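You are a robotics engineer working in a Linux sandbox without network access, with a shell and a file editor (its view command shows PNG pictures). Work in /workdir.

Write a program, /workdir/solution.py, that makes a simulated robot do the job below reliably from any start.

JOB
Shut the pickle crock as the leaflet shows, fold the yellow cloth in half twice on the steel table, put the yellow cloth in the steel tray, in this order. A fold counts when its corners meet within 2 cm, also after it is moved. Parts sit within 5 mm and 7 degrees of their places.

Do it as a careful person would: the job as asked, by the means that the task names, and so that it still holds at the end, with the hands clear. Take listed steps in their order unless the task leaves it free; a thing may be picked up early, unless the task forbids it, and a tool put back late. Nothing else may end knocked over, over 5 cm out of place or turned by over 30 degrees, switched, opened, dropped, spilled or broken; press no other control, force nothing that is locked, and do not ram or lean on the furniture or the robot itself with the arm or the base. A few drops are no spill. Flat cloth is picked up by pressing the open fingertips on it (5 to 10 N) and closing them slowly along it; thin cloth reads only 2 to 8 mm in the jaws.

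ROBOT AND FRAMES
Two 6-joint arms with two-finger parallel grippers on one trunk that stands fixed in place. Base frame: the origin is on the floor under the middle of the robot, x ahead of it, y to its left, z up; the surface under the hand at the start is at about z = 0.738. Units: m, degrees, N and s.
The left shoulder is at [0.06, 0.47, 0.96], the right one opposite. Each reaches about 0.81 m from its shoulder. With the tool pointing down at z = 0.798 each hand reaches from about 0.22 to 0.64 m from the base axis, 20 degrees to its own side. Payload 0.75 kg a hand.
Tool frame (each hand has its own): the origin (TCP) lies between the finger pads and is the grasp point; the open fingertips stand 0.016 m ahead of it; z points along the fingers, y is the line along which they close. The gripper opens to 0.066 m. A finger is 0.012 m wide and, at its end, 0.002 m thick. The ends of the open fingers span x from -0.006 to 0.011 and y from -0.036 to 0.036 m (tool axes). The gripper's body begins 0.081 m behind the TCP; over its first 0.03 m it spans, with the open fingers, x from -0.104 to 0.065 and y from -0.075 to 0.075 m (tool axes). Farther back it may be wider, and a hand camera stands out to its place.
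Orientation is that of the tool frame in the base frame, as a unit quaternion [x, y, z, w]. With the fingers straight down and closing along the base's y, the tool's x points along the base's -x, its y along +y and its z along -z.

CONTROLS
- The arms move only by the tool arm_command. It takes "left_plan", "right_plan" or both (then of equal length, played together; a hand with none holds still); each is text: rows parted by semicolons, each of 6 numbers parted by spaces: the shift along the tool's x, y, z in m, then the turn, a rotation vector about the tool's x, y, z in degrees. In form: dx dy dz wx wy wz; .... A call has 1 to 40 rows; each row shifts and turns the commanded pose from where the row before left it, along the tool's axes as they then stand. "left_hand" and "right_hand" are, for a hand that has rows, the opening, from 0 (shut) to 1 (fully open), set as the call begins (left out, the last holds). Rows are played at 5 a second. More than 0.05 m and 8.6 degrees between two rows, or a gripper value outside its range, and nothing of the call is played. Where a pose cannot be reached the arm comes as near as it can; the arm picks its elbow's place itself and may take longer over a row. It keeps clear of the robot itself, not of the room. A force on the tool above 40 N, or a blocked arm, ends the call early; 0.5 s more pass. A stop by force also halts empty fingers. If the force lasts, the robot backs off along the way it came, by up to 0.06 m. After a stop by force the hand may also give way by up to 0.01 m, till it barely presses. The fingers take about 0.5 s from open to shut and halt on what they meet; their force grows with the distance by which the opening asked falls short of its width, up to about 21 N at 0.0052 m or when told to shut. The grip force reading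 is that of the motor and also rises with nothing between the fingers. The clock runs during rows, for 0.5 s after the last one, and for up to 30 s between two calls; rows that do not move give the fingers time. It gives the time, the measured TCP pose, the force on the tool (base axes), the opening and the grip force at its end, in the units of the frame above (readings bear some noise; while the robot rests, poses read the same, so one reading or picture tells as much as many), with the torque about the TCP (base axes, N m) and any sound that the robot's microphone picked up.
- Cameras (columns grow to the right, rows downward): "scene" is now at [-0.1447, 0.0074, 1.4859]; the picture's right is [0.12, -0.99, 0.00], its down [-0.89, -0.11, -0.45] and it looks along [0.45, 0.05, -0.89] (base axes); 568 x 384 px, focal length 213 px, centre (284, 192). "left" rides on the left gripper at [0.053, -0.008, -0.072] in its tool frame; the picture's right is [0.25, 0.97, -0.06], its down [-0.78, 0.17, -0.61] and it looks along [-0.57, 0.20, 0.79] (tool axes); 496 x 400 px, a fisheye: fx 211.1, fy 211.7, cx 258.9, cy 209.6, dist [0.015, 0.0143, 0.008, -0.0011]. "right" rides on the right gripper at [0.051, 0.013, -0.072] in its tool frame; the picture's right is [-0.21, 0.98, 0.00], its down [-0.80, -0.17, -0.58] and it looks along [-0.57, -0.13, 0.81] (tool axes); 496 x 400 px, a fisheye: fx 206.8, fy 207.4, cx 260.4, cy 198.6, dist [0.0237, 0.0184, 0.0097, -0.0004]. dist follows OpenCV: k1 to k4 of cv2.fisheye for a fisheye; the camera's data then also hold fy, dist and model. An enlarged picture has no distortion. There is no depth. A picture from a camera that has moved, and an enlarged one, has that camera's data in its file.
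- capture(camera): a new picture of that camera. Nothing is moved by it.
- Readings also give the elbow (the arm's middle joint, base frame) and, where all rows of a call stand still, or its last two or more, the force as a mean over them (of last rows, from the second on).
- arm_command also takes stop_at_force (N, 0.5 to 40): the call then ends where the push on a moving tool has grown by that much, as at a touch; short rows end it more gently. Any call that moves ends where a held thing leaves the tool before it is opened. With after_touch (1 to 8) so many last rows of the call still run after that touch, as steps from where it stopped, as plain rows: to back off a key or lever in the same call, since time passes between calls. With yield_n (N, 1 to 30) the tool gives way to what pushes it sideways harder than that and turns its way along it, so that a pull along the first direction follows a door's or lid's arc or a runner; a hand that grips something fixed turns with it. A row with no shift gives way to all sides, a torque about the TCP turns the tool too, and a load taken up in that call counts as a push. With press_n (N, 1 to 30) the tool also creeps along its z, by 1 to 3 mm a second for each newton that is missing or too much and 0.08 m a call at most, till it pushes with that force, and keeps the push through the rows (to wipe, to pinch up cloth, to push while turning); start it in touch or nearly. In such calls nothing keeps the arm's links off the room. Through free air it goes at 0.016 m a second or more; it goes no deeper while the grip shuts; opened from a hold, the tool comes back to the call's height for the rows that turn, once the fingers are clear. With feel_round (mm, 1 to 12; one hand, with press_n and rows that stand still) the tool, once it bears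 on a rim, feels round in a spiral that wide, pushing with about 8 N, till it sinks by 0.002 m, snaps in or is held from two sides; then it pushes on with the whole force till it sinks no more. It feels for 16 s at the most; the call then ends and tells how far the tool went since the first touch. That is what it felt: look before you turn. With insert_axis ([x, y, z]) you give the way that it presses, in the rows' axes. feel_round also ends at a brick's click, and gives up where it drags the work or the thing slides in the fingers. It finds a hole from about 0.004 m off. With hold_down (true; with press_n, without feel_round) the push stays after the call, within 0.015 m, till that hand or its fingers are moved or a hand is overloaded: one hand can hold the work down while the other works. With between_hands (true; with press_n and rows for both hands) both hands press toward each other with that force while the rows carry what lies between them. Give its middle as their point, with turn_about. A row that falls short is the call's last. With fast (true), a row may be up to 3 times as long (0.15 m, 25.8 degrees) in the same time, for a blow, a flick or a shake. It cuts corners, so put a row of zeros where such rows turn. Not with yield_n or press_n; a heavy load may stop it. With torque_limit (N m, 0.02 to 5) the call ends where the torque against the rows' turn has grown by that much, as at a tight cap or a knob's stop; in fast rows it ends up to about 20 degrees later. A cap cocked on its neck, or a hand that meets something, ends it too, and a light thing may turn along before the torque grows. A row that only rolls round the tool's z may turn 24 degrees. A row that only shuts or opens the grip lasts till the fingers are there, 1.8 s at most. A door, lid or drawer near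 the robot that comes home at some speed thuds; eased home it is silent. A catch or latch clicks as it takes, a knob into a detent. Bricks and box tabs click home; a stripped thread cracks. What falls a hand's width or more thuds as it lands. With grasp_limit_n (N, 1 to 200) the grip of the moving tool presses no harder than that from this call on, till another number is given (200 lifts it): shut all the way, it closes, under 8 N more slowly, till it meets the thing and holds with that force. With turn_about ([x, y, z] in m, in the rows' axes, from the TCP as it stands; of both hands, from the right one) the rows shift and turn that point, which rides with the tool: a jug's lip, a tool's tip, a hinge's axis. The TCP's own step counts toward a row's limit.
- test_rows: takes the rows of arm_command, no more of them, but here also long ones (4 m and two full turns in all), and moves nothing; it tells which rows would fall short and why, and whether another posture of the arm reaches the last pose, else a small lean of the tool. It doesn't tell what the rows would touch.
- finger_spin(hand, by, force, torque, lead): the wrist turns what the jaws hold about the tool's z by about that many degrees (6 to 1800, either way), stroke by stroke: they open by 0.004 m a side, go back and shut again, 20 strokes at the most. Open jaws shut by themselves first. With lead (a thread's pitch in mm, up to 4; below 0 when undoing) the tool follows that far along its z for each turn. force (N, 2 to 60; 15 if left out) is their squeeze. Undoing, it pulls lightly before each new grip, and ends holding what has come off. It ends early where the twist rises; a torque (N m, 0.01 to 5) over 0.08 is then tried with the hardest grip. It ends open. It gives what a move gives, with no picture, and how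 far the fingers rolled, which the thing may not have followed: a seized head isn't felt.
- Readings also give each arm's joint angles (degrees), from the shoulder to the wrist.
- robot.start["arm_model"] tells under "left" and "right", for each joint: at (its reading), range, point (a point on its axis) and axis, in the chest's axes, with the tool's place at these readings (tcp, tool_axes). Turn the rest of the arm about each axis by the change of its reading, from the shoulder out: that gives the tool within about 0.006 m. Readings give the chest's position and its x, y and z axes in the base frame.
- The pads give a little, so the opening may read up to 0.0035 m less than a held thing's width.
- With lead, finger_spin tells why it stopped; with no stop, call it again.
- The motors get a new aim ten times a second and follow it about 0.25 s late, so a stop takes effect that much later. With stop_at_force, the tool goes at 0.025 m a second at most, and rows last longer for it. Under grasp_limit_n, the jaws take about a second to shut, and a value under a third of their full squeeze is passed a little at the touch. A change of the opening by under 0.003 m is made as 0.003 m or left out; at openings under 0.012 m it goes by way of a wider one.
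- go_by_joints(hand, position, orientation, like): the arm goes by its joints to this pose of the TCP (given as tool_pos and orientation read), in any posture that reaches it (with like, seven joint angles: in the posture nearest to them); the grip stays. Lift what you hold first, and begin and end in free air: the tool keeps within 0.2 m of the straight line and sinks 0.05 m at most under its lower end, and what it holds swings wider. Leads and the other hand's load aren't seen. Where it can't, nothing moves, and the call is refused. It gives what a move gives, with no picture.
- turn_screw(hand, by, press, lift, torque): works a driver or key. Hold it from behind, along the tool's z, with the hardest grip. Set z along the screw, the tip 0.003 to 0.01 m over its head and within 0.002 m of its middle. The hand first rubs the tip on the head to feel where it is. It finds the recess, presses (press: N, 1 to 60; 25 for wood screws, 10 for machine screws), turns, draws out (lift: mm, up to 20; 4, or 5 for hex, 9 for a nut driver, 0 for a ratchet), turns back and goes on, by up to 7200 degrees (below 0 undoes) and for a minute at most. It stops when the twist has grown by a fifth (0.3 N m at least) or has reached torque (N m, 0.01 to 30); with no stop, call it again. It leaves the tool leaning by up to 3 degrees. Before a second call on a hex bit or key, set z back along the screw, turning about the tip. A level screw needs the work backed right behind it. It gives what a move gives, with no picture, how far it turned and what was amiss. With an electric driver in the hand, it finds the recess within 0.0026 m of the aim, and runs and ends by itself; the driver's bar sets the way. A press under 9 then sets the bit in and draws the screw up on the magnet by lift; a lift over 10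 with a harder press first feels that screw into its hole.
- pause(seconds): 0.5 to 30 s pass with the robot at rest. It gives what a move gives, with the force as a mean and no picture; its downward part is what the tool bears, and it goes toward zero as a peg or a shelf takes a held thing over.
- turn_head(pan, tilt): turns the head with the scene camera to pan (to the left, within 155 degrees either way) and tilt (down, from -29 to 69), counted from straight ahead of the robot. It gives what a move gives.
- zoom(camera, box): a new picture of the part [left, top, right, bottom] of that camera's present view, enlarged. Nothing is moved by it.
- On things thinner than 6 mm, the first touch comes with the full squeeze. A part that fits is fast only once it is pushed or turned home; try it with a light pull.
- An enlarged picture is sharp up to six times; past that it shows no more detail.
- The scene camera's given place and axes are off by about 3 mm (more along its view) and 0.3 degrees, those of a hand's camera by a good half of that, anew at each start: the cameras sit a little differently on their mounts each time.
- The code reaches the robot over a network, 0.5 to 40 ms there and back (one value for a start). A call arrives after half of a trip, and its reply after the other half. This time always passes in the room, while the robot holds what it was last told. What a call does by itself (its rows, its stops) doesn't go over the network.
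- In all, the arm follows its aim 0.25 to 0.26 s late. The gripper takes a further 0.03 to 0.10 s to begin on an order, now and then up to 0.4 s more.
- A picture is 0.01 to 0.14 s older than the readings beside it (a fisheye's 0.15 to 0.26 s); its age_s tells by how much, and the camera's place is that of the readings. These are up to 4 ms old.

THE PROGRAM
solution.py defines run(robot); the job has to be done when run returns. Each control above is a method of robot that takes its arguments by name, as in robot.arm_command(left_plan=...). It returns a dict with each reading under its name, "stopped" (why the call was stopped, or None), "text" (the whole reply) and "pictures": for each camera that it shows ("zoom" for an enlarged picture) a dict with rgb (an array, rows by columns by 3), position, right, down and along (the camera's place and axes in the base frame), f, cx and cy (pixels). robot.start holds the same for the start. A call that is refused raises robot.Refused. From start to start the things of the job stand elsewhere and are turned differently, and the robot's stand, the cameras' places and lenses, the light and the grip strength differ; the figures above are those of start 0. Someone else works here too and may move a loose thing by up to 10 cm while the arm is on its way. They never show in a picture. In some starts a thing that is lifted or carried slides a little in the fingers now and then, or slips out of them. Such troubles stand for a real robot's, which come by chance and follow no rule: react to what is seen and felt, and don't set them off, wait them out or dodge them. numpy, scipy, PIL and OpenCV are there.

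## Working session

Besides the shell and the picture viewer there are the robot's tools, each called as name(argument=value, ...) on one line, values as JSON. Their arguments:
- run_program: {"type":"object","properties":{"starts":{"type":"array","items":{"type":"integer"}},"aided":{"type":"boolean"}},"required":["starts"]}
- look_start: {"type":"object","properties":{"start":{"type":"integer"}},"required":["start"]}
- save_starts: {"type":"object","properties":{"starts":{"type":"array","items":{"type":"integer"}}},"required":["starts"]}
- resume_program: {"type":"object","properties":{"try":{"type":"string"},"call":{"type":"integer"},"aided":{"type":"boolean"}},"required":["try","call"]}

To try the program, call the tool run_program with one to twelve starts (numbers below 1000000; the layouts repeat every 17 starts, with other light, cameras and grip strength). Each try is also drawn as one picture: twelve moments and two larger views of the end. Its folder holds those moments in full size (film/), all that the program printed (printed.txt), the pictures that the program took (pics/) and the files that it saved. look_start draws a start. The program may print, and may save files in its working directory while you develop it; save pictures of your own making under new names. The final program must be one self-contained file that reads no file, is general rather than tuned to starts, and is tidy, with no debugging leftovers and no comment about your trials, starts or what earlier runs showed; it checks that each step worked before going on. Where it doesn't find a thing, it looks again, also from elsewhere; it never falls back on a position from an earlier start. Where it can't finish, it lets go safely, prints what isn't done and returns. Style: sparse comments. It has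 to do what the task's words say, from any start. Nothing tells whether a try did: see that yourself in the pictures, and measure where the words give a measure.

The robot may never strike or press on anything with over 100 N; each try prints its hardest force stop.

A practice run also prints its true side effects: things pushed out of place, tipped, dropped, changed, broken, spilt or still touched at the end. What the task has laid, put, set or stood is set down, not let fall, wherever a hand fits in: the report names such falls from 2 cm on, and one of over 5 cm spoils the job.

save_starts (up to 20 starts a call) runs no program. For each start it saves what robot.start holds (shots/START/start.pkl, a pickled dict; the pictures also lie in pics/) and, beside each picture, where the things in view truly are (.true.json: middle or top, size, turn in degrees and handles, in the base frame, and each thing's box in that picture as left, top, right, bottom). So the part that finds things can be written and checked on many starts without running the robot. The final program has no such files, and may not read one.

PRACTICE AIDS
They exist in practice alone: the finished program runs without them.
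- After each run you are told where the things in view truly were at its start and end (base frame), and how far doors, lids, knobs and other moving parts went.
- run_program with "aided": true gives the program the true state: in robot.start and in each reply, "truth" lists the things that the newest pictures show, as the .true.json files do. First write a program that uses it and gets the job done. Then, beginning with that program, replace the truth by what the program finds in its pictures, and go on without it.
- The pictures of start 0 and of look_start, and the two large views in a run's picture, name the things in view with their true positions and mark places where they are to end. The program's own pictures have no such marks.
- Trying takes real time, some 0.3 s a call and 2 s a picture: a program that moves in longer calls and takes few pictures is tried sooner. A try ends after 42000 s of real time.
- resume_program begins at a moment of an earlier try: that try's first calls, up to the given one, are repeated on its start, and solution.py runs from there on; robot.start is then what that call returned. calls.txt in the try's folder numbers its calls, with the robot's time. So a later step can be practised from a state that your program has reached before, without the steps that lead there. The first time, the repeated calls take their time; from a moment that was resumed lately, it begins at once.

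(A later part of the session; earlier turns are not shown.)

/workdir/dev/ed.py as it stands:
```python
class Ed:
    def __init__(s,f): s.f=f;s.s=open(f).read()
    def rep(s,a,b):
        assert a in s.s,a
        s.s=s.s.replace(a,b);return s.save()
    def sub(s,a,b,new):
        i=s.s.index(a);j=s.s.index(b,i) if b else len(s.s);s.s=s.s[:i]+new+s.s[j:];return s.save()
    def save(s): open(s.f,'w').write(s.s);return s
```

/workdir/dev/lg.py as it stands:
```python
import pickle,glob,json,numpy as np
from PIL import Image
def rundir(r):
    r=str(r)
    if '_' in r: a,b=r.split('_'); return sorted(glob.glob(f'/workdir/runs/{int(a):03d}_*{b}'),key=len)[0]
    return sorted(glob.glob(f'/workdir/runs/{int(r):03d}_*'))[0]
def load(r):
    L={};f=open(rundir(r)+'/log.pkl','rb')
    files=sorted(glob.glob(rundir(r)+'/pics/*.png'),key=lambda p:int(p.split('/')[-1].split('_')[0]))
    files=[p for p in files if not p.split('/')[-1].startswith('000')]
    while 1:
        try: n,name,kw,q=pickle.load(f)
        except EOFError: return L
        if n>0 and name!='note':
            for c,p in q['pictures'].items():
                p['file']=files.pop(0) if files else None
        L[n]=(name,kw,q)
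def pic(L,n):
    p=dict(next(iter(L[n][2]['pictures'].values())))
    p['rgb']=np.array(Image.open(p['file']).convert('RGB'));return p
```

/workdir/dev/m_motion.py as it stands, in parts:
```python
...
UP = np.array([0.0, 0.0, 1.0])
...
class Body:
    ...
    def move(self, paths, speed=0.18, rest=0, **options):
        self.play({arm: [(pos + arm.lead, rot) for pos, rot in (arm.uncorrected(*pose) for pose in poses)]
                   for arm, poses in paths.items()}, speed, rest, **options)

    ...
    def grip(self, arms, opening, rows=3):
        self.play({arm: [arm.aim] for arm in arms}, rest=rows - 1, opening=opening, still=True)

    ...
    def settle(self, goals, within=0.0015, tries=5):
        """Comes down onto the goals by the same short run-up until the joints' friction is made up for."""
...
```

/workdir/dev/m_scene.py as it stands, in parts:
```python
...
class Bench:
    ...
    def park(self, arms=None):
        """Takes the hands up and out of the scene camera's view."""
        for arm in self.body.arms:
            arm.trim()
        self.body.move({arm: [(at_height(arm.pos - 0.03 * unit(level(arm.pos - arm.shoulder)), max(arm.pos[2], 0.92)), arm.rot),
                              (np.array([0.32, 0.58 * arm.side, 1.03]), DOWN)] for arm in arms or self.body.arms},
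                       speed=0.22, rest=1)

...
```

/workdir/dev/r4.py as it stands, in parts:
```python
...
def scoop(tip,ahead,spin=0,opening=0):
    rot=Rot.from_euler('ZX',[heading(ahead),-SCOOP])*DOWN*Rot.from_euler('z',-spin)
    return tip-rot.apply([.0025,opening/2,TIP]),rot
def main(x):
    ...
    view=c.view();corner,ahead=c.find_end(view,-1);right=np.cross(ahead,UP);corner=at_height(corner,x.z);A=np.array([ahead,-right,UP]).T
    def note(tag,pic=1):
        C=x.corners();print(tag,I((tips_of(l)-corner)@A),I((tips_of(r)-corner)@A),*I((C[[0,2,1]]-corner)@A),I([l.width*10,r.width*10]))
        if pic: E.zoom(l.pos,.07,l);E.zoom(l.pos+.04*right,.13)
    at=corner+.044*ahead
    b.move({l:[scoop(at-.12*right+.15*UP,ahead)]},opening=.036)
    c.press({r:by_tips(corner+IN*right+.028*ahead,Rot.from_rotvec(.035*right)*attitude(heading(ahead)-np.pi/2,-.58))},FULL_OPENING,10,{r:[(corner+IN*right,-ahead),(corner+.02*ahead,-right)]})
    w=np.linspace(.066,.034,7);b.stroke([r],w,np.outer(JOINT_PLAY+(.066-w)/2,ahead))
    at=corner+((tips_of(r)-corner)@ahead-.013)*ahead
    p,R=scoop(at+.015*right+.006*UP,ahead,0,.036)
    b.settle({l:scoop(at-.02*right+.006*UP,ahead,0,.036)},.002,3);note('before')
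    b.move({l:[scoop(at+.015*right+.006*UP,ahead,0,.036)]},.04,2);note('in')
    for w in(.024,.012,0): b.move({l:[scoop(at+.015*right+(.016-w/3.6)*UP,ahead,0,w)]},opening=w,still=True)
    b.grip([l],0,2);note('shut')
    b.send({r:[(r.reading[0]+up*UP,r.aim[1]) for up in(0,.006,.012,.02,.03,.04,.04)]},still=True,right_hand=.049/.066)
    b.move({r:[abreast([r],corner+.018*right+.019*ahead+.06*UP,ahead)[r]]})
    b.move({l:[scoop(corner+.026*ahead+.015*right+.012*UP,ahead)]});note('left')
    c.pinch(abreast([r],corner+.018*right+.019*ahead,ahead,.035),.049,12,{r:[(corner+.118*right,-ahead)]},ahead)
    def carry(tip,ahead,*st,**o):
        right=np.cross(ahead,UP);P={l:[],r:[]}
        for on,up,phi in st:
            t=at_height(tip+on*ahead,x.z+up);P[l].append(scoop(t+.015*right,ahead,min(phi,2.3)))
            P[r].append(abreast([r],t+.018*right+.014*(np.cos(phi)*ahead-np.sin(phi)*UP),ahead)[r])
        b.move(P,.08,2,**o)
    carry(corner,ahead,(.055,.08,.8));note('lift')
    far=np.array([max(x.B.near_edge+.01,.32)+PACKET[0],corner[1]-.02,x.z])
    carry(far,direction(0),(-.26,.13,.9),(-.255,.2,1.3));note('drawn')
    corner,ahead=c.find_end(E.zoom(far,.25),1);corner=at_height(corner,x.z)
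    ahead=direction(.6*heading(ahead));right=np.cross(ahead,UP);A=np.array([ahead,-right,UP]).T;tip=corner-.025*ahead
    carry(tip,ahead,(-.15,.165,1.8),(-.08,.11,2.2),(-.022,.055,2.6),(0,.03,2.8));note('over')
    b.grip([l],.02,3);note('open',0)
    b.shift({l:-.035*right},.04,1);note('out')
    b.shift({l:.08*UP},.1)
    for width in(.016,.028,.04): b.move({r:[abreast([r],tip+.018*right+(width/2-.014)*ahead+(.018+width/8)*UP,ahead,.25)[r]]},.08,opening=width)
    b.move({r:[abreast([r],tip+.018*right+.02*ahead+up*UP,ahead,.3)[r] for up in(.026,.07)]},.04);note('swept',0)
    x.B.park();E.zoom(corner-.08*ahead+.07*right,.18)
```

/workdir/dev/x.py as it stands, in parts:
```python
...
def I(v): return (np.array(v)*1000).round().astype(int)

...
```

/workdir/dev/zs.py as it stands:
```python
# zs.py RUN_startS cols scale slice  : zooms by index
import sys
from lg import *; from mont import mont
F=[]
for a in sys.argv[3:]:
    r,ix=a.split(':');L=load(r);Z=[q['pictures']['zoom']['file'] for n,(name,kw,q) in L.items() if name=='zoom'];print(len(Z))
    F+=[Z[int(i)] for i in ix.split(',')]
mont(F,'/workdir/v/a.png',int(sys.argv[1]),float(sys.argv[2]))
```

resume_program(try="071_start42", call=80, aided=true)

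```text
start 42: the program ran to its end; ended at 193 s after 56 calls; force stops 0; side effects: none; picture: runs/076_start42/film.png
truly, at the start (base frame, m): wooden disc middle [0.459, 0.389, 0.765], turned -90.0 degrees; stone ring middle [0.471, 0.257, 0.752], turned 86.0 degrees; stone ring middle [0.642, 0.259, 0.752], turned 176.0 degrees; crock lid middle [0.379, 0.287, 0.764], turned -90.0 degrees; yellow cloth middle [0.495, -0.011, 0.737], its own corners [[0.352, 0.189, 0.737], [0.342, -0.207, 0.74], [0.64, -0.211, 0.737], [0.647, 0.186, 0.737]], 100% lying open; steel table top [0.638, -0.001, 0.736], turned -90.0 degrees; cloth tray top [0.502, -0.33, 0.74], turned -88.0 degrees; crock work board middle [0.483, 0.334, 0.74], turned -90.0 degrees; pickle crock middle [0.586, 0.376, 0.793], turned -90.0 degrees
truly, at the end (base frame, m): wooden disc middle [0.459, 0.389, 0.765], turned -90.0 degrees; stone ring middle [0.471, 0.257, 0.752], turned 86.0 degrees; stone ring middle [0.642, 0.259, 0.752], turned 176.0 degrees; crock lid middle [0.379, 0.287, 0.764], turned -90.0 degrees; yellow cloth middle [0.5, 0.036, 0.738], its own corners [[0.663, 0.112, 0.738], [0.311, 0.091, 0.746], [0.315, 0.091, 0.737], [0.664, 0.108, 0.737]], 47% lying open; steel table top [0.638, -0.001, 0.736], turned -90.0 degrees; cloth tray top [0.502, -0.33, 0.74], turned -88.0 degrees; crock work board middle [0.483, 0.334, 0.74], turned -90.0 degrees; pickle crock middle [0.586, 0.376, 0.793], turned -90.0 degrees; steel tray middle [0.502, -0.33, 0.747], turned -88.0 degrees
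lean [ 0.5  0.  -0.9]
arch [ 44 170 205] [ 47 -42   0] [358 -24   2] [ 12 -14   9] [ 10 -12  13] [440 465]
edge [ 46 -28  29] [0.8 1.2 7.4]
clear 8
before [ 18 -10  24] [ 47 -47  15] [358 -24   2] [ 10 -10   2] [ 8 -7  9] [440 452]
in [ 34 -32  24] [ 60 -58  13] [358 -24   2] [ 16 -19   1] [ 13 -16   6] [430 408]
shut [ 21 -44  25] [ 57 -55  15] [358 -24   2] [ 13 -20   1] [ 10 -18  10] [  0 450]
left [ 31 -18  15] [  16 -115   63] [358 -24   2] [ 10 -19   1] [  6 -19  10] [  0 490]
```

```bash
cd /workdir/dev; python zs.py 3 .7 076_start42:4,6,5
```

```text
13
```

View /workdir/v/a.png

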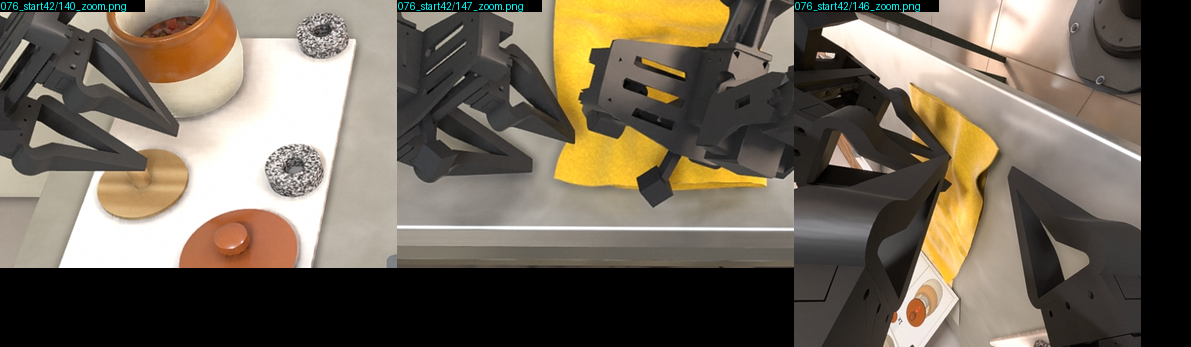

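```bash
cd /workdir/dev; python - <<'E'
from ed import Ed
e=Ed('r4.py')
e.rep("IN=.038","IN=.034").rep("@ahead-.013)","@ahead-.011)")
e.sub("    p,R=scoop(at+.015*right","    b.grip([l],0,2)",'''    b.settle({l:scoop(at-.015*right+.001*UP,ahead,0,.036)},.001,3);note('before')
    b.move({l:[scoop(at+.026*right+.001*UP,ahead,0,.036)]},.04,2);note('in')
    for w in(.024,.012,0): b.move({l:[scoop(at+.024*right+(.012-w/3.6)*UP,ahead,0,w)]},opening=w,still=True)
''')
e.rep("+.015*right+.012*UP","+.024*right+.012*UP").rep("scoop(t+.015*right","scoop(t+.02*right")
E
./mk r4.py
```

```text
(no output)
```

resume_program(try="071_start42", call=80, aided=true)

```text
start 42: the program ran to its end; ended at 226 s after 85 calls; force stops 0; side effects: none; picture: runs/077_start42/film.png
truly, at the start (base frame, m): wooden disc middle [0.459, 0.389, 0.765], turned -90.0 degrees; stone ring middle [0.471, 0.257, 0.752], turned 86.0 degrees; stone ring middle [0.642, 0.259, 0.752], turned 176.0 degrees; crock lid middle [0.379, 0.287, 0.764], turned -90.0 degrees; yellow cloth middle [0.495, -0.011, 0.737], its own corners [[0.352, 0.189, 0.737], [0.342, -0.207, 0.74], [0.64, -0.211, 0.737], [0.647, 0.186, 0.737]], 100% lying open; steel table top [0.638, -0.001, 0.736], turned -90.0 degrees; cloth tray top [0.502, -0.33, 0.74], turned -88.0 degrees; crock work board middle [0.483, 0.334, 0.74], turned -90.0 degrees; pickle crock middle [0.586, 0.376, 0.793], turned -90.0 degrees
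truly, at the end (base frame, m): wooden disc middle [0.459, 0.389, 0.765], turned -90.0 degrees; stone ring middle [0.471, 0.257, 0.752], turned 86.0 degrees; stone ring middle [0.642, 0.259, 0.752], turned 176.0 degrees; crock lid middle [0.379, 0.287, 0.764], turned -90.0 degrees; yellow cloth middle [0.427, 0.047, 0.74], its own corners [[0.52, 0.113, 0.738], [0.466, 0.116, 0.751], [0.458, 0.116, 0.745], [0.522, 0.108, 0.737]], 26% lying open; steel table top [0.638, -0.001, 0.736], turned -90.0 degrees; cloth tray top [0.502, -0.33, 0.74], turned -88.0 degrees; crock work board middle [0.483, 0.334, 0.74], turned -90.0 degrees; pickle crock middle [0.586, 0.376, 0.793], turned -90.0 degrees; steel tray middle [0.502, -0.33, 0.747], turned -88.0 degrees
before [33  2 15] [ 46 -33  -1] [358 -24   2] [17 -8  1] [19 -3  8] [360 345]
in [ 44 -30  15] [ 46 -34  -1] [358 -24   2] [24 -9  2] [23 -4  9] [357 343]
shut [ 39 -26  11] [ 46 -33  -1] [358 -24   2] [ 21 -12  17] [15 -9 24] [ 32 328]
left [ 31 -25   8] [  15 -115   50] [358 -24   2] [12 -9 17] [ 9 -5 23] [ 35 488]
lift [ 55 -17  68] [  55 -120   54] [358 -24   2] [ 33 -13  91] [36 -9 98] [30 70]
drawn [-35 -33 186] [ -43 -140  174] [211 -10   2] [-47 -34 215] [-42 -29 220] [30 70]
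over [-29 -22  28] [ -45 -118   23] [-2 -2  2] [-18 -21  58] [-15 -13  60] [30 70]
open [-28 -20  29] [ -45 -118   23] [-1 -3  2] [-27 -20  61] [-19  -9  57] [200  70]
out [-29  15  19] [ -45 -118   23] [-1 -3  2] [-66   2   7] [-60   4  17] [200  70]
swept [-27  15  98] [ -16 -122   49] [-1 -3  2] [-63   2   9] [-55   1  15] [200 400]
```

```bash
cd /workdir/dev; python zs.py 4 .55 077_start42:3,5,7,9,6,13,18,-1
```

```text
22
```

View /workdir/v/a.png

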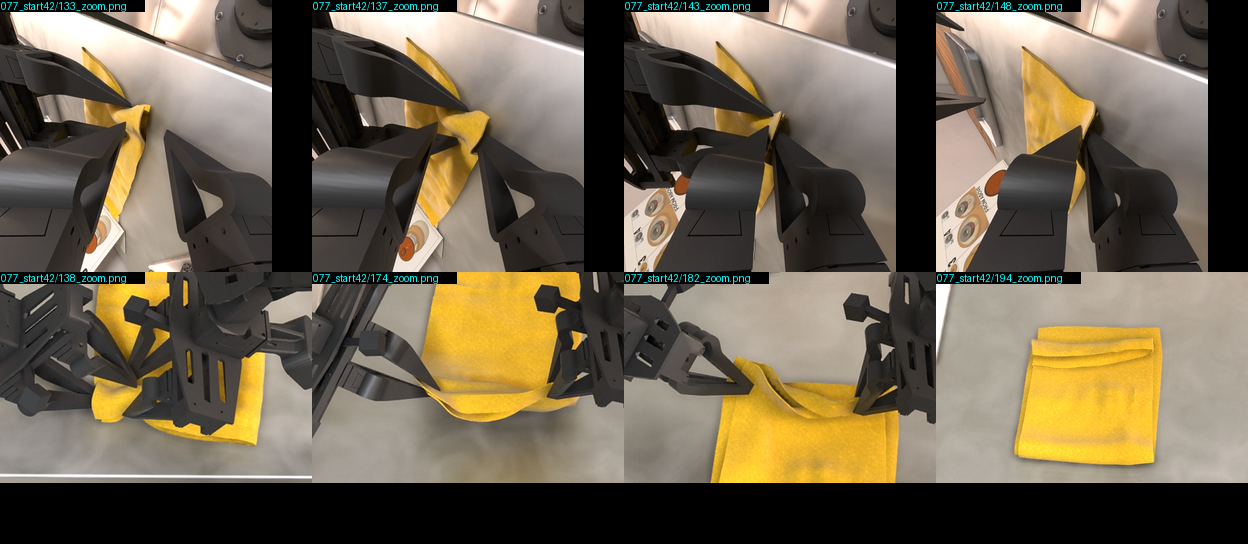

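```bash
cd /workdir/dev; python - <<'E'
from ed import Ed
e=Ed('r4.py')
e.sub("    b.settle({l:scoop(at-.015*right","    for w in(.024",'''    b.move({l:[scoop(at-.05*right+.04*UP,ahead,0,.036),scoop(at-.045*right+.008*UP,ahead,0,.036)]})
    for d in(-.025,-.012,0,.012,.024):
        p,R=scoop(at+d*right+.004*UP,ahead,0,.036);b.move({l:[(p,R)]},.04,2);print(I((l.pos-p)@A),end='');l.lead=l.lead+.8*(p-l.pos)
    note('in')
''')
e.sub("    b.grip([l],.02,3)","    x.B.park()",'''    for w in(.016,.028,.04): carry(tip,ahead,(w/2,.024,2.8,.25),opening=w)
    note('open')
    carry(tip,ahead,(.04,.024,2.8,.3),(.04,.07,2.8,.3));note('swept',0)
''')
e.rep("for on,up,phi in st:","for on,up,phi,*roll in st:").rep("*UP),ahead)[r])","*UP),ahead,sum(roll))[r])").rep("min(phi,2.3)","min(phi,2.5)")
E
./mk r4.py
```

```text
(no output)
```

resume_program(try="071_start42", call=80, aided=true)

```text
start 42: the program ran to its end; ended at 242 s after 96 calls; force stops 0; side effects: none; picture: runs/078_start42/film.png
truly, at the start (base frame, m): wooden disc middle [0.459, 0.389, 0.765], turned -90.0 degrees; stone ring middle [0.471, 0.257, 0.752], turned 86.0 degrees; stone ring middle [0.642, 0.259, 0.752], turned 176.0 degrees; crock lid middle [0.379, 0.287, 0.764], turned -90.0 degrees; yellow cloth middle [0.495, -0.011, 0.737], its own corners [[0.352, 0.189, 0.737], [0.342, -0.207, 0.74], [0.64, -0.211, 0.737], [0.647, 0.186, 0.737]], 100% lying open; steel table top [0.638, -0.001, 0.736], turned -90.0 degrees; cloth tray top [0.502, -0.33, 0.74], turned -88.0 degrees; crock work board middle [0.483, 0.334, 0.74], turned -90.0 degrees; pickle crock middle [0.586, 0.376, 0.793], turned -90.0 degrees
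truly, at the end (base frame, m): wooden disc middle [0.459, 0.389, 0.765], turned -90.0 degrees; stone ring middle [0.471, 0.257, 0.752], turned 86.0 degrees; stone ring middle [0.642, 0.259, 0.752], turned 176.0 degrees; crock lid middle [0.379, 0.287, 0.764], turned -90.0 degrees; yellow cloth middle [0.423, 0.039, 0.739], its own corners [[0.51, 0.114, 0.738], [0.512, 0.116, 0.739], [0.509, 0.104, 0.749], [0.512, 0.11, 0.737]], 26% lying open; steel table top [0.638, -0.001, 0.736], turned -90.0 degrees; cloth tray top [0.502, -0.33, 0.74], turned -88.0 degrees; crock work board middle [0.483, 0.334, 0.74], turned -90.0 degrees; pickle crock middle [0.586, 0.376, 0.793], turned -90.0 degrees; steel tray middle [0.502, -0.33, 0.747], turned -88.0 degrees
[1 1 3][0 2 2][0 2 1][ 0 -1  0][1 0 0]in [ 31 -37  17] [ 41 -34  -1] [358 -24   2] [ 15 -14   3] [15 -6 17] [360 340]
shut [ 37 -27  15] [ 40 -33  -1] [358 -24   2] [ 24 -17  16] [19 -8 26] [ 40 345]
left [ 30 -27  13] [  15 -117   54] [358 -24   2] [ 12 -21  16] [ 11 -10  27] [ 35 495]
lift [ 52 -16  66] [  58 -123   52] [358 -24   2] [ 31 -21  84] [36 -7 92] [35 63]
drawn [-37 -32 185] [ -41 -142  171] [205  -8   2] [-48 -39 208] [-43 -24 213] [32 63]
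over [-36 -24  27] [ -43 -117   22] [-5  0  2] [-19 -32  49] [-24  -8  51] [35 65]
open [-12 -22  21] [ -23 -119   15] [-5 -3  2] [ -7 -13  13] [-6 -2 14] [395 400]
swept [  7 -22  55] [  -4 -122   43] [-5 -3  2] [ -7 -13  13] [-3 -2  3] [395 400]
```

```bash
cd /workdir/dev; python zs.py 4 .55 078_start42:3,4,-2,-1
```

```text
20
```

View /workdir/v/a.png

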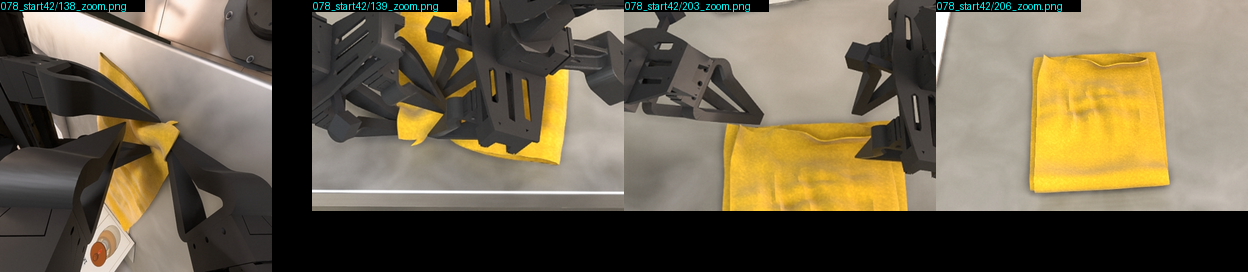

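```bash
cd /workdir/dev; cat m_cloth.py
```

```text
# ---------------------------------------------------------------- the cloth

FLAT, STRIP, PACKET = np.array([(0.297, 0.397), (0.152, 0.397), (0.2, 0.155)])
LEAST_PLEAT, HEM = 0.0012, 0.04
HAND_SPACING, SIDE_LEAN, FULL_LEAN = 0.1, 0.46, 0.55


def by_tips(tip, rot):
    """The pose that puts the fingertips' lower corners at `tip`."""
    return tip - rot.apply([0.0025 - np.clip(0.05 * rot.apply([1, 0, 0])[2], -0.0045, 0.0045), 0, TIP]), rot


def tips_of(arm):
    return 2 * arm.pos - by_tips(arm.pos, arm.rot)[0]


def least_lean(arm, tips, yaw):
    for lean in np.linspace(0, FULL_LEAN, 11):
        if all(arm.reaches(*by_tips(tip, attitude(yaw, lean)), 0.02) for tip in tips):
            break
    return attitude(yaw, lean)


def abreast(arms, tip, ahead, roll=0.0, spacing=HAND_SPACING):
    """Both hands side by side with their jaws along `ahead`, the left one at `tip`."""
    right = np.cross(ahead, UP)
    return {arm: by_tips(tip + (arm.side < 0) * spacing * right,
                         Rot.from_rotvec(roll * right) * attitude(heading(ahead) + arm.side * np.pi / 2, -SIDE_LEAN))
            for arm in arms}


class Outline:
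    """The cloth from above. Its corners run near right, far right, far left, near left."""

    def __init__(self, corners, rim):
        self.corners, self.rim, self.centre = corners, rim, corners.mean(0)
        along, across = [-0.5, 0.5, 0.5, -0.5] @ corners, [-0.5, -0.5, 0.5, 0.5] @ corners
        self.size = np.array([length(along), length(across)])
        self.yaw = heading(along + np.cross(across, UP))
        self.ahead, self.aside = direction(self.yaw), direction(self.yaw + np.pi / 2)
        self.gaps = length(rim - corners[:, None]).min(1)

    @classmethod
    def around(cls, rim):
        yaw = wrap(np.radians(cv2.minAreaRect(rim[:, :2].astype(np.float32))[2]), np.pi / 2)
        axes = Rot.from_euler("z", yaw).as_matrix()
        low, high = np.percentile(rim @ axes, [3, 97], axis=0)
        return cls(box_corners(axes @ (low + high) / 2, yaw, high - low), rim)

    def side(self, arm):
        return self.corners[[3, 2] if arm.side > 0 else [0, 1]]

    def matches(self, size, size_within, corners_within):
        return abs(self.size - size).max() < size_within and self.gaps.max() < corners_within


def find_corners(view, corners, edges, reaches=(10, 6, 3)):
    def shifted(x):
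        return corners + np.c_[x.reshape(-1, 2), np.zeros(len(corners))]

    zeros = np.zeros(2 * len(corners))
    return shifted(fit_edges([view], lambda x, _: [(*edge, "yellow") for edge in edges(shifted(x))], zeros, zeros + 0.01, reaches)[0])


def end_edges(corners):
    """The edge between two corners, given counter-clockwise, and the first bit of either side."""
    along, steps = corners[1] - corners[0], np.linspace(0.1, 1, 20)[:, None]
    out = np.cross(unit(along), UP)
    for corner, sign in zip(corners, (1, -1)):
        yield corner + sign * steps * along / 2, 0 * steps + unit(along)
        yield corner - 0.04 * steps * out, 0 * steps + sign * out


class Cloth:
    def __init__(self, bench):
        self.bench, self.body, self.eyes, self.arms = bench, bench.body, bench.eyes, bench.body.arms
        self.holding = []
        self.folds = self.misses = 0

    def view(self):
        self.bench.park()
        return self.eyes.zoom(self.bench.cloth_rim(self.eyes.zoom(WORK_AREA, 0.68)).mean(0), 0.32)

    def outline(self, view):
        rim = self.bench.cloth_rim(view, 0.002 + 0.002 * self.folds)
        outline = Outline(find_corners(view, Outline.around(rim).corners, lambda corners: [polygon_edge(corners)]), rim)
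        dbg('look', I(outline.centre[:2]), I(outline.size), round(np.degrees(outline.yaw), 1), I(outline.gaps))
        return outline

    def find_end(self, view, end):
        """The left corner at the cloth's near (-1) or far (1) end, and the way the cloth runs there."""
        rim = self.bench.cloth_rim(view, 0.003)
        corners = Outline.around(rim[end * rim[:, 0] > max(end * rim[:, 0]) - 0.08]).corners
        right, left = find_corners(view, corners[[1, 2] if end > 0 else [3, 0]], end_edges)[::end]
        return left, np.cross(unit(left - right), UP)

    def edge_miss(self, view, arm, point, out):
        """How far beyond `point` that arm's camera sees the cloth's edge."""
        steps, along = np.arange(-0.025, 0.025, 0.0005), np.cross(out, UP)
        beside_fingers = np.outer(np.linspace(0, 0.015, 9), along) * (along @ arm.rot.apply([1, 0, 0]))
        profile = np.median(sample(view.yellow, view.pixel(point + steps[:, None, None] * out + beside_fingers)), axis=1)
        fall = -ndi.gaussian_filter1d(profile, 2, order=1)
        if fall.max() < 0.04:
            raise Setback("the cloth's edge is not where it was")
        return steps[fall.argmax()] * out

    def sight(self, arm, edges):
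        """The shift between these edges, each a point and the way out, and where that arm's camera sees them."""
        view = self.eyes.zoom(np.mean([point for point, _ in edges], 0), 0.06, arm)
        return sum(self.edge_miss(view, arm, *edge) for edge in edges)

    def hover(self, goals, opening, edges):
        """Brings the hands close over their goals, lined up by their own cameras with the cloth's `edges`."""
        self.body.move({arm: [(at_height(pos + [-0.04, 0.08 * arm.side, 0], self.bench.table + 0.2), rot),
                              (pos + [0, 0.02 * arm.side, 0.1], rot), (pos + 0.05 * UP, rot)]
                        for arm, (pos, rot) in goals.items()}, 0.2, opening=opening)
        goals = {arm: (pos + 0.016 * UP - 0.003 * direction(arm.bearing(pos)), rot) for arm, (pos, rot) in goals.items()}
        self.body.settle(goals, 0.002, 1 if edges else 4)
        if edges:
            for arm in goals:
                arm.trim(-self.sight(arm, edges[arm]))
            dbg('trim', *[I(arm.errors - arm.calibration)[14:16] for arm in goals])
            self.body.settle(goals, 0.002, 4)

    def press(self, goals, opening, force, edges=None):
        """Sets the fingertips down and rolls each hand until both of them bear alike."""
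        self.hover(goals, opening, edges)
        free, rolls = {arm: (min(arm.push, 3), arm.torque / 2) for arm in goals}, {}
        for _ in range(24):
            rows = {}
            for arm, (pos, rot) in goals.items():
                push, gap, tilt = arm.push - free[arm][0], arm.pos[2] - pos[2], (rot * arm.rot.inv()).as_rotvec()
                if push > 5 and gap > 0.012 or length(tilt) > 0.15:
                    raise Setback("something is in the hand's way")
                give = length(level(pos - arm.shoulder)) ** 2 / JOINT_STIFFNESS * (UP + 0.7 * direction(arm.bearing(pos)))
                step = max(gap, 0.004) * UP if push < 1 else (force - push) * give
                if arm in rolls or push > force - 1 and length(tilt[:2]) < 0.02:
                    axis = unit(np.cross(rot.apply([0, 1, 0]), UP))
                    twist = (arm.torque - free[arm][1]) @ axis
                    roll = rolls.setdefault(arm, np.copysign(0.007, twist) * (opening > 0.01))
                    if roll * twist < 0 or abs(tilt @ axis) > 0.11:
                        rolls[arm] = -roll / 2 if abs(twist) > 0.25 * push * opening and abs(roll) > 0.003 else 0
                    if not rolls[arm]:
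                        continue
                    step, tilt = 0, rolls[arm] * axis
                rows[arm] = [(arm.aim[0] - step * k, Rot.from_rotvec(tilt * k) * arm.aim[1]) for k in (0.3, 0.7, 1, 1, 1)]
            if not rows:
                break
            self.body.send(rows)
        dbg('press', _, *[f'z{(arm.pos - pos)[2] * 1000:.0f} r{(arm.rot * rot.inv()).as_rotvec() @ unit(np.cross(rot.apply([0, 1, 0]), UP)) * 100:.0f}' for arm, (pos, rot) in goals.items()]) if opening > .01 else 0

    def pinch(self, goals, opening, force, edges=None, toward=(0, 0, 0)):
        """Gathers a pleat, `toward` a finger that stays put if that is given, and lifts it clear of the table."""
        self.press(goals, opening, force, edges)
        self.holding = list(goals)
        widths = np.linspace(opening, 0, int(opening / 0.005))
        self.body.stroke(goals, widths, np.outer(JOINT_PLAY + (opening - widths) / 2, toward))
        for _ in range(2):
            self.body.send({arm: [(arm.reading[0] + up * UP, arm.aim[1]) for up in (0, 0.006, 0.012, 0.015, 0.015)] for arm in goals},
                           still=True)
        dbg('pinch', np.array([arm.width for arm in goals]) * 1000, I([arm.pos[2] - goals[arm][0][2] for arm in goals]))
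        if min(arm.width for arm in goals) < LEAST_PLEAT:
            raise Setback("the fingers have missed the cloth")

    def let_go(self, arms, opening):
        self.holding = []
        self.body.grip(arms, opening, 4)
        self.body.move({arm: [(arm.pos + 0.03 * UP, arm.rot), (arm.pos + [0, 0.015 * arm.side, 0.07], arm.rot)] for arm in arms}, 0.08)

    def set_down(self):
        """Lays down whatever the fingers hold, drawing it out toward the middle of the table."""
        arms = self.holding
        if arms:
            tips = np.mean([tips_of(arm) for arm in arms], 0)
            drop = max(tips[2] - self.bench.table - 0.015, 0)
            step = np.array([np.sign(0.42 - tips[0]) * np.clip(2 * drop - 0.12, 0, abs(0.42 - tips[0]) + 0.08), 0, -drop])
            self.body.send({arm: [(arm.aim[0] + k * step, arm.aim[1]) for k in np.linspace(0, 1, 20)] for arm in arms}, still=True)
            self.let_go(arms, 0.045)

    def hang_and_lay(self, goals, yaw, drop, way=1, rise=0.0):
        """Lifts the cloth until `drop` of it hangs free, and draws it out on the table away from (1) or toward the robot."""
        middle = np.mean([pos for pos, _ in goals.values()], 0)
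        near = max(self.bench.near_edge, 0.25) if way > 0 else max(self.bench.near_edge + 0.035, 0.268)
        start, end = (near, min(near + drop + 0.08, self.bench.near_edge + 0.345, 0.6))[::way]

        def poses(share, x, height):
            spin, centre = Rot.from_euler("z", -share * yaw), np.array([x, middle[1], middle[2] + height])
            for pitch in np.linspace(0, 0.6, 7):
                found = {arm: (centre + spin.apply(pos - middle), Rot.from_euler("y", -pitch) * spin * rot)
                         for arm, (pos, rot) in goals.items()}
                if all(arm.reaches(*pose, 0.02) for arm, pose in found.items()):
                    break
            return found

        def follow(*stations, **options):
            self.body.move({arm: [poses(*station)[arm] for station in stations] for arm in goals}, **options)

        raised = middle[0] + rise * drop
        follow((0, raised, drop), (0, raised + min(start - raised, 0) / 4, drop + 0.05), (1, start, drop + 0.05), speed=0.1, rest=4)
        spy('hang', round(abs(end - start) - drop, 2))
        follow((1, start, drop + 0.012), (1, end - way * (0.95 * drop - 0.02), drop - 0.018), speed=0.08)
        follow((1, end - way * 0.025, 0.028), (1, end, 0.01), speed=0.08, rest=2)
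        self.let_go(goals, 0.03)

    def spread_out(self, outline):
        """Hangs the cloth up by its straighter long edge, so that it falls open, and lays it down again."""
        corners = outline.rim[np.argmax(outline.rim @ box_corners(np.zeros(3), outline.yaw, (1, 1)).T, axis=0)]
        near, far = corners[[3, 0]], corners[[2, 1]]
        end = 1 if length(far[0] - far[1]) * (far[:, 0].max() < 0.62) - outline.gaps[[1, 2]].sum() > length(near[0] - near[1]) - outline.gaps[[0, 3]].sum() + 0.02 else -1
        left, right = far if end > 0 else near
        aside = unit(left - right)
        ahead = np.cross(aside, UP)
        goals = {arm: by_tips(corner - 0.02 * end * ahead - 0.018 * arm.side * aside,
                              attitude(heading(ahead) - arm.side * np.pi / 2, 0.5 * (end > 0)))
                 for arm, corner in zip(self.arms, (left, right))}
        self.folds = self.misses = 0
        self.pinch(goals, 0.034, 11)
        self.hang_and_lay(goals, heading(ahead), FLAT[0] - 0.035, end, -0.4 * end)

    def fold_first(self, flat):
        """Lifts the cloth by its middle line, so that the halves hang together."""
        tips = {arm: flat.side(arm).mean(0) - 0.05 * arm.side * flat.aside + (0.003 + 0.001 * arm.side) * flat.ahead
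                for arm in self.arms}
        goals = {arm: by_tips(tip, least_lean(arm, [tip, tip + 0.1 * UP], flat.yaw - arm.side * np.pi / 2))
                 for arm, tip in tips.items()}
        self.pinch(goals, 0.042, 11)
        self.hang_and_lay(goals, flat.yaw, FLAT[0] / 2 - 0.014)
        self.folds = 1

    def turn_strip(self, strip, near):
        """Slides the strip with a fingertip of each hand until it runs straight ahead from `near`."""
        yaw = strip.yaw + np.pi / 2 * strip.size.argmax()
        spread, turn = 0.1 * direction(yaw) + 0.035 * direction(yaw + np.pi / 2), -1.03 * yaw

        def pose(arm, share, centre):
            spin = Rot.from_euler("z", share * turn)
            tip = centre + spin.apply(arm.side * spread * (1 + 0.02 * share) - 0.02 * direction(yaw))
            lean = np.clip(2 * (length(level(tip - arm.shoulder)) - 0.32), 0.2, FULL_LEAN)
            return by_tips(tip, Rot.from_rotvec(lean * direction(arm.bearing(tip) - np.pi / 2)) * spin
                           * attitude(-0.5 * arm.side - turn / 2))

        end = np.array([near + strip.size.max() / 2, -0.01, strip.centre[2]])
        while end[1] < 0.07 and not self.body.left.reaches(*pose(self.body.left, 1, end), 0.03):
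            end[1] += 0.005
        if yaw < 0.8:
            end[1] = np.clip(strip.centre[1], end[1], end[1] + 0.03)
        turned = end - [0.06 * (yaw > 0.8), 0, 0]
        goals = {arm: pose(arm, 0, strip.centre) for arm in self.arms}
        self.press(goals, 0.004, 7)
        shares = np.linspace(0, 1, 13)[1:]
        self.body.drag({arm: [pose(arm, share, strip.centre + share * (turned - strip.centre)) for share in shares] + [pose(arm, 1, end)]
                        for arm in goals})
        self.let_go(goals, 0.004)

    def carry(self, tip, ahead, *stations, speed=0.08, rest=2, **options):
        """Takes both hands abreast through stations of (way ahead of `tip`, height over the table, roll)."""
        poses = [abreast(self.arms, at_height(tip + on * ahead, self.bench.table + up), ahead, roll, HAND_SPACING + 0.005)
                 for on, up, roll in stations]
        self.body.move({arm: [pose[arm] for pose in poses] for arm in self.arms}, speed, rest, **options)

    def take_near_end(self, corner, ahead, rim):
        """Pushes both layers of the strip's near end up into a pleat; gives the left hand's distance from the corner."""
        right = np.cross(ahead, UP)
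        notch = min((rim[(rim - corner) @ ahead < 0.003] - corner) @ right, default=0)
        inset = np.clip(notch + 0.014, 0.024, 0.03) + 0.004 * (self.misses % 2)
        tip = at_height(corner + inset * right + (HEM / 2 - 0.001) * ahead, self.bench.table)
        self.misses += 1
        edges = {self.body.left: [(corner + inset * right, -ahead), (corner + 0.015 * ahead, -right)],
                 self.body.right: [(corner + (inset + HAND_SPACING) * right, -ahead)]}
        spy('corners', [corner])
        self.pinch(abreast(self.arms, tip, ahead, 0.035), HEM + 0.009, 12, edges, ahead)
        self.carry(tip, ahead, (0.033, 0.055, 0))
        spy2('lifted')
        rim = self.bench.cloth_rim(self.eyes.zoom(tip + 0.05 * ahead, 0.2))
        if min((rim - tips_of(self.body.left)) @ ahead) < -0.012:
            raise Setback("the lower layer is not in the fingers")
        return inset

    def fold_second(self, inset):
        """Draws the strip within reach by the end that the hands hold, and lays that end on the far one."""
        left = self.body.left
        far = np.array([max(self.bench.near_edge + 0.01, 0.32) + PACKET[0], (2 * tips_of(left)[1] + HAND_SPACING / 2) / 3, self.bench.table])
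        self.carry(far, direction(0), (-0.26, 0.12, 0), (-0.255, 0.19, 0))
        corner, ahead = self.find_end(self.eyes.zoom(far, 0.25), 1)
        right = np.cross(ahead, UP)
        edges = [(corner + 0.025 * right, ahead), (corner - 0.02 * ahead, -right)]
        ahead = direction(0.6 * heading(ahead))
        tip = corner + (inset - 0.008) * right - (HEM - 0.002) * ahead
        spy('corners', [corner])
        self.carry(tip, ahead, (-0.15, 0.155, 0), (-0.11, 0.123, 0))
        seen = self.sight(left, edges)
        dbg('seen', I(seen)[:2], I(tips_of(left) - tip + 0.11 * ahead)[:2])
        tip = tip + seen @ right * right
        self.carry(tip, ahead, (-0.08, 0.1, 0), (-0.022, 0.05, 0), (0, 0.018, 0.1))
        self.eyes.zoom(corner, 0.06, left) #D
        spy2('over')
        self.holding, self.folds = [], 2
        for width in (0.016, 0.028, 0.04):
            self.carry(tip, ahead, (width / 2, 0.018 + width / 8, 0.25), opening=width, rest=0)
        self.carry(tip, ahead, (0.032, 0.024, 0.3), (0.032, 0.07, 0.3), speed=0.04)
        spy2('swept')
        for behind, roll in ((0.06, 0.06), (0.052, 0.03)):
            self.smooth_end(behind, roll)

    def smooth_end(self, behind, roll):
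        """One finger of each hand pins the folded cloth while the other strokes its pinched end flat."""
        corner, ahead = self.find_end(self.view(), 1)
        ahead = direction(np.clip(heading(ahead), -0.08, 0.08))
        tip = corner + 0.022 * np.cross(ahead, UP) - behind * ahead
        ends = abreast(self.arms, tip + 0.035 * ahead + 0.03 * UP, ahead, roll)
        arms = [arm for arm in self.arms if arm.reaches(*ends[arm])]
        if arms:
            self.press(abreast(arms, tip, ahead, roll), 0.004, 6)
            self.body.stroke(arms, np.linspace(0.016, FULL_OPENING, 5), np.outer(np.linspace(0.007, 0.035, 5), ahead), 1)
            self.let_go(arms, FULL_OPENING)
        spy2('ironed', len(arms))

    def fold(self):
        """Does the step that the cloth's outline calls for, until it lies folded twice."""
        self.set_down()
        near = max(self.bench.near_edge + 0.042, 0.276)
        for _ in range(8):
            view = self.view()
            outline = self.outline(view)
            spy('state', self.folds)
            if self.folds == 2 and outline.matches(PACKET, 0.04, 0.04):
                return
            if self.folds == 0 and outline.matches(FLAT, 0.016, 0.03):
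                self.fold_first(outline)
            elif self.folds == 1 and outline.matches(STRIP, 0.018, 0.03):
                self.turn_strip(outline, near)
            elif self.folds == 1 and outline.matches(STRIP[::-1], 0.08, 0.08):
                corner, ahead = self.find_end(view, -1)
                dbg('end', I(corner[0] - near), I(corner[0] + STRIP[0] * ahead[1] - near))
                if corner[0] + min(STRIP[0] * ahead[1], 0) > near - 0.023:
                    self.fold_second(self.take_near_end(corner, ahead, outline.rim))
                else:
                    self.turn_strip(outline, near)
            else:
                self.spread_out(outline)
        raise Setback("the cloth does not lie as it should")

    def slide_packet(self, packet, place, yaw):
        """Slides the folded cloth under the right hand's fingertips."""
        arm, start = self.body.right, at_height(packet.centre - 0.03 * packet.aside, self.bench.table + 0.004)
        end = at_height(place - 0.03 * direction(yaw + np.pi / 2), start[2])
        rot = least_lean(arm, [start + 0.05 * UP, end], packet.yaw)
        self.press({arm: by_tips(start, rot)}, FULL_OPENING, 7)
        self.body.drag({arm: [by_tips(end, Rot.from_euler("z", yaw - packet.yaw) * rot)]})
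        self.let_go([arm], FULL_OPENING)

    def draw_into_tray(self, packet, tray, yaw, shown):
        """Takes the folded cloth by its closed side and draws it over the tray's rim."""
        arm = self.body.right
        tip = at_height(packet.side(arm).mean(0) + (FULL_OPENING / 2 - 0.003) * packet.aside, self.bench.table + 0.004)
        rot = least_lean(arm, [tip, tip + 0.03 * packet.aside + 0.05 * UP], packet.yaw)
        self.pinch({arm: by_tips(tip, Rot.from_rotvec(0.06 * packet.ahead) * rot)}, FULL_OPENING, 14,
                   {arm: [(packet.side(arm).mean(0), -packet.aside)]}, packet.aside * PINNED[0])
        spy('grasp')
        tray, yaw, share = self.bench.fit_tray(tray, yaw)
        if share < 0.42 * shown:
            raise Setback("the steel tray has been moved")
        aside = direction(yaw + np.pi / 2)
        rot = least_lean(arm, [tray + 0.19 * aside], yaw)
        stations = (0.19, 0.012), (0.16, 0.06), (0.06, 0.055), (0, 0.03), (-0.044, 0.015)
        poses = [by_tips(tray + 0.008 * direction(yaw) + min(out, (tips_of(arm) - tray) @ aside) * aside + up * UP, rot)
                 for out, up in stations]
        self.body.move({arm: poses}, 0.06, rest=2)
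        dbg('lag', I(arm.pos - poses[-1][0]))
        self.let_go([arm], 0.04)

    def put_in_tray(self):
        self.set_down()
        for turn in range(5):
            view = self.view()
            tray, yaw, shown = self.bench.find_tray()
            beyond = outside(self.bench.cloth_rim(view, TRAY[2]), tray, yaw, TRAY)
            dbg('out', I(beyond.max()), round(shown, 2))
            if beyond.max() < 0.02:
                return
            packet, beside = self.outline(view), tray + 0.215 * direction(yaw + np.pi / 2)
            astray = abs((packet.centre - beside) @ direction(yaw)) > 0.02 or abs(packet.yaw - yaw) > 0.08
            if astray and turn < 2 and beyond.min() > 0:
                self.slide_packet(packet, beside, yaw)
            else:
                spy_miss('slid', I(packet.centre - beside)[:2], round(np.degrees(packet.yaw - yaw)))
                self.draw_into_tray(packet, tray, yaw, shown)
        raise Setback("the cloth does not lie in the tray")
```

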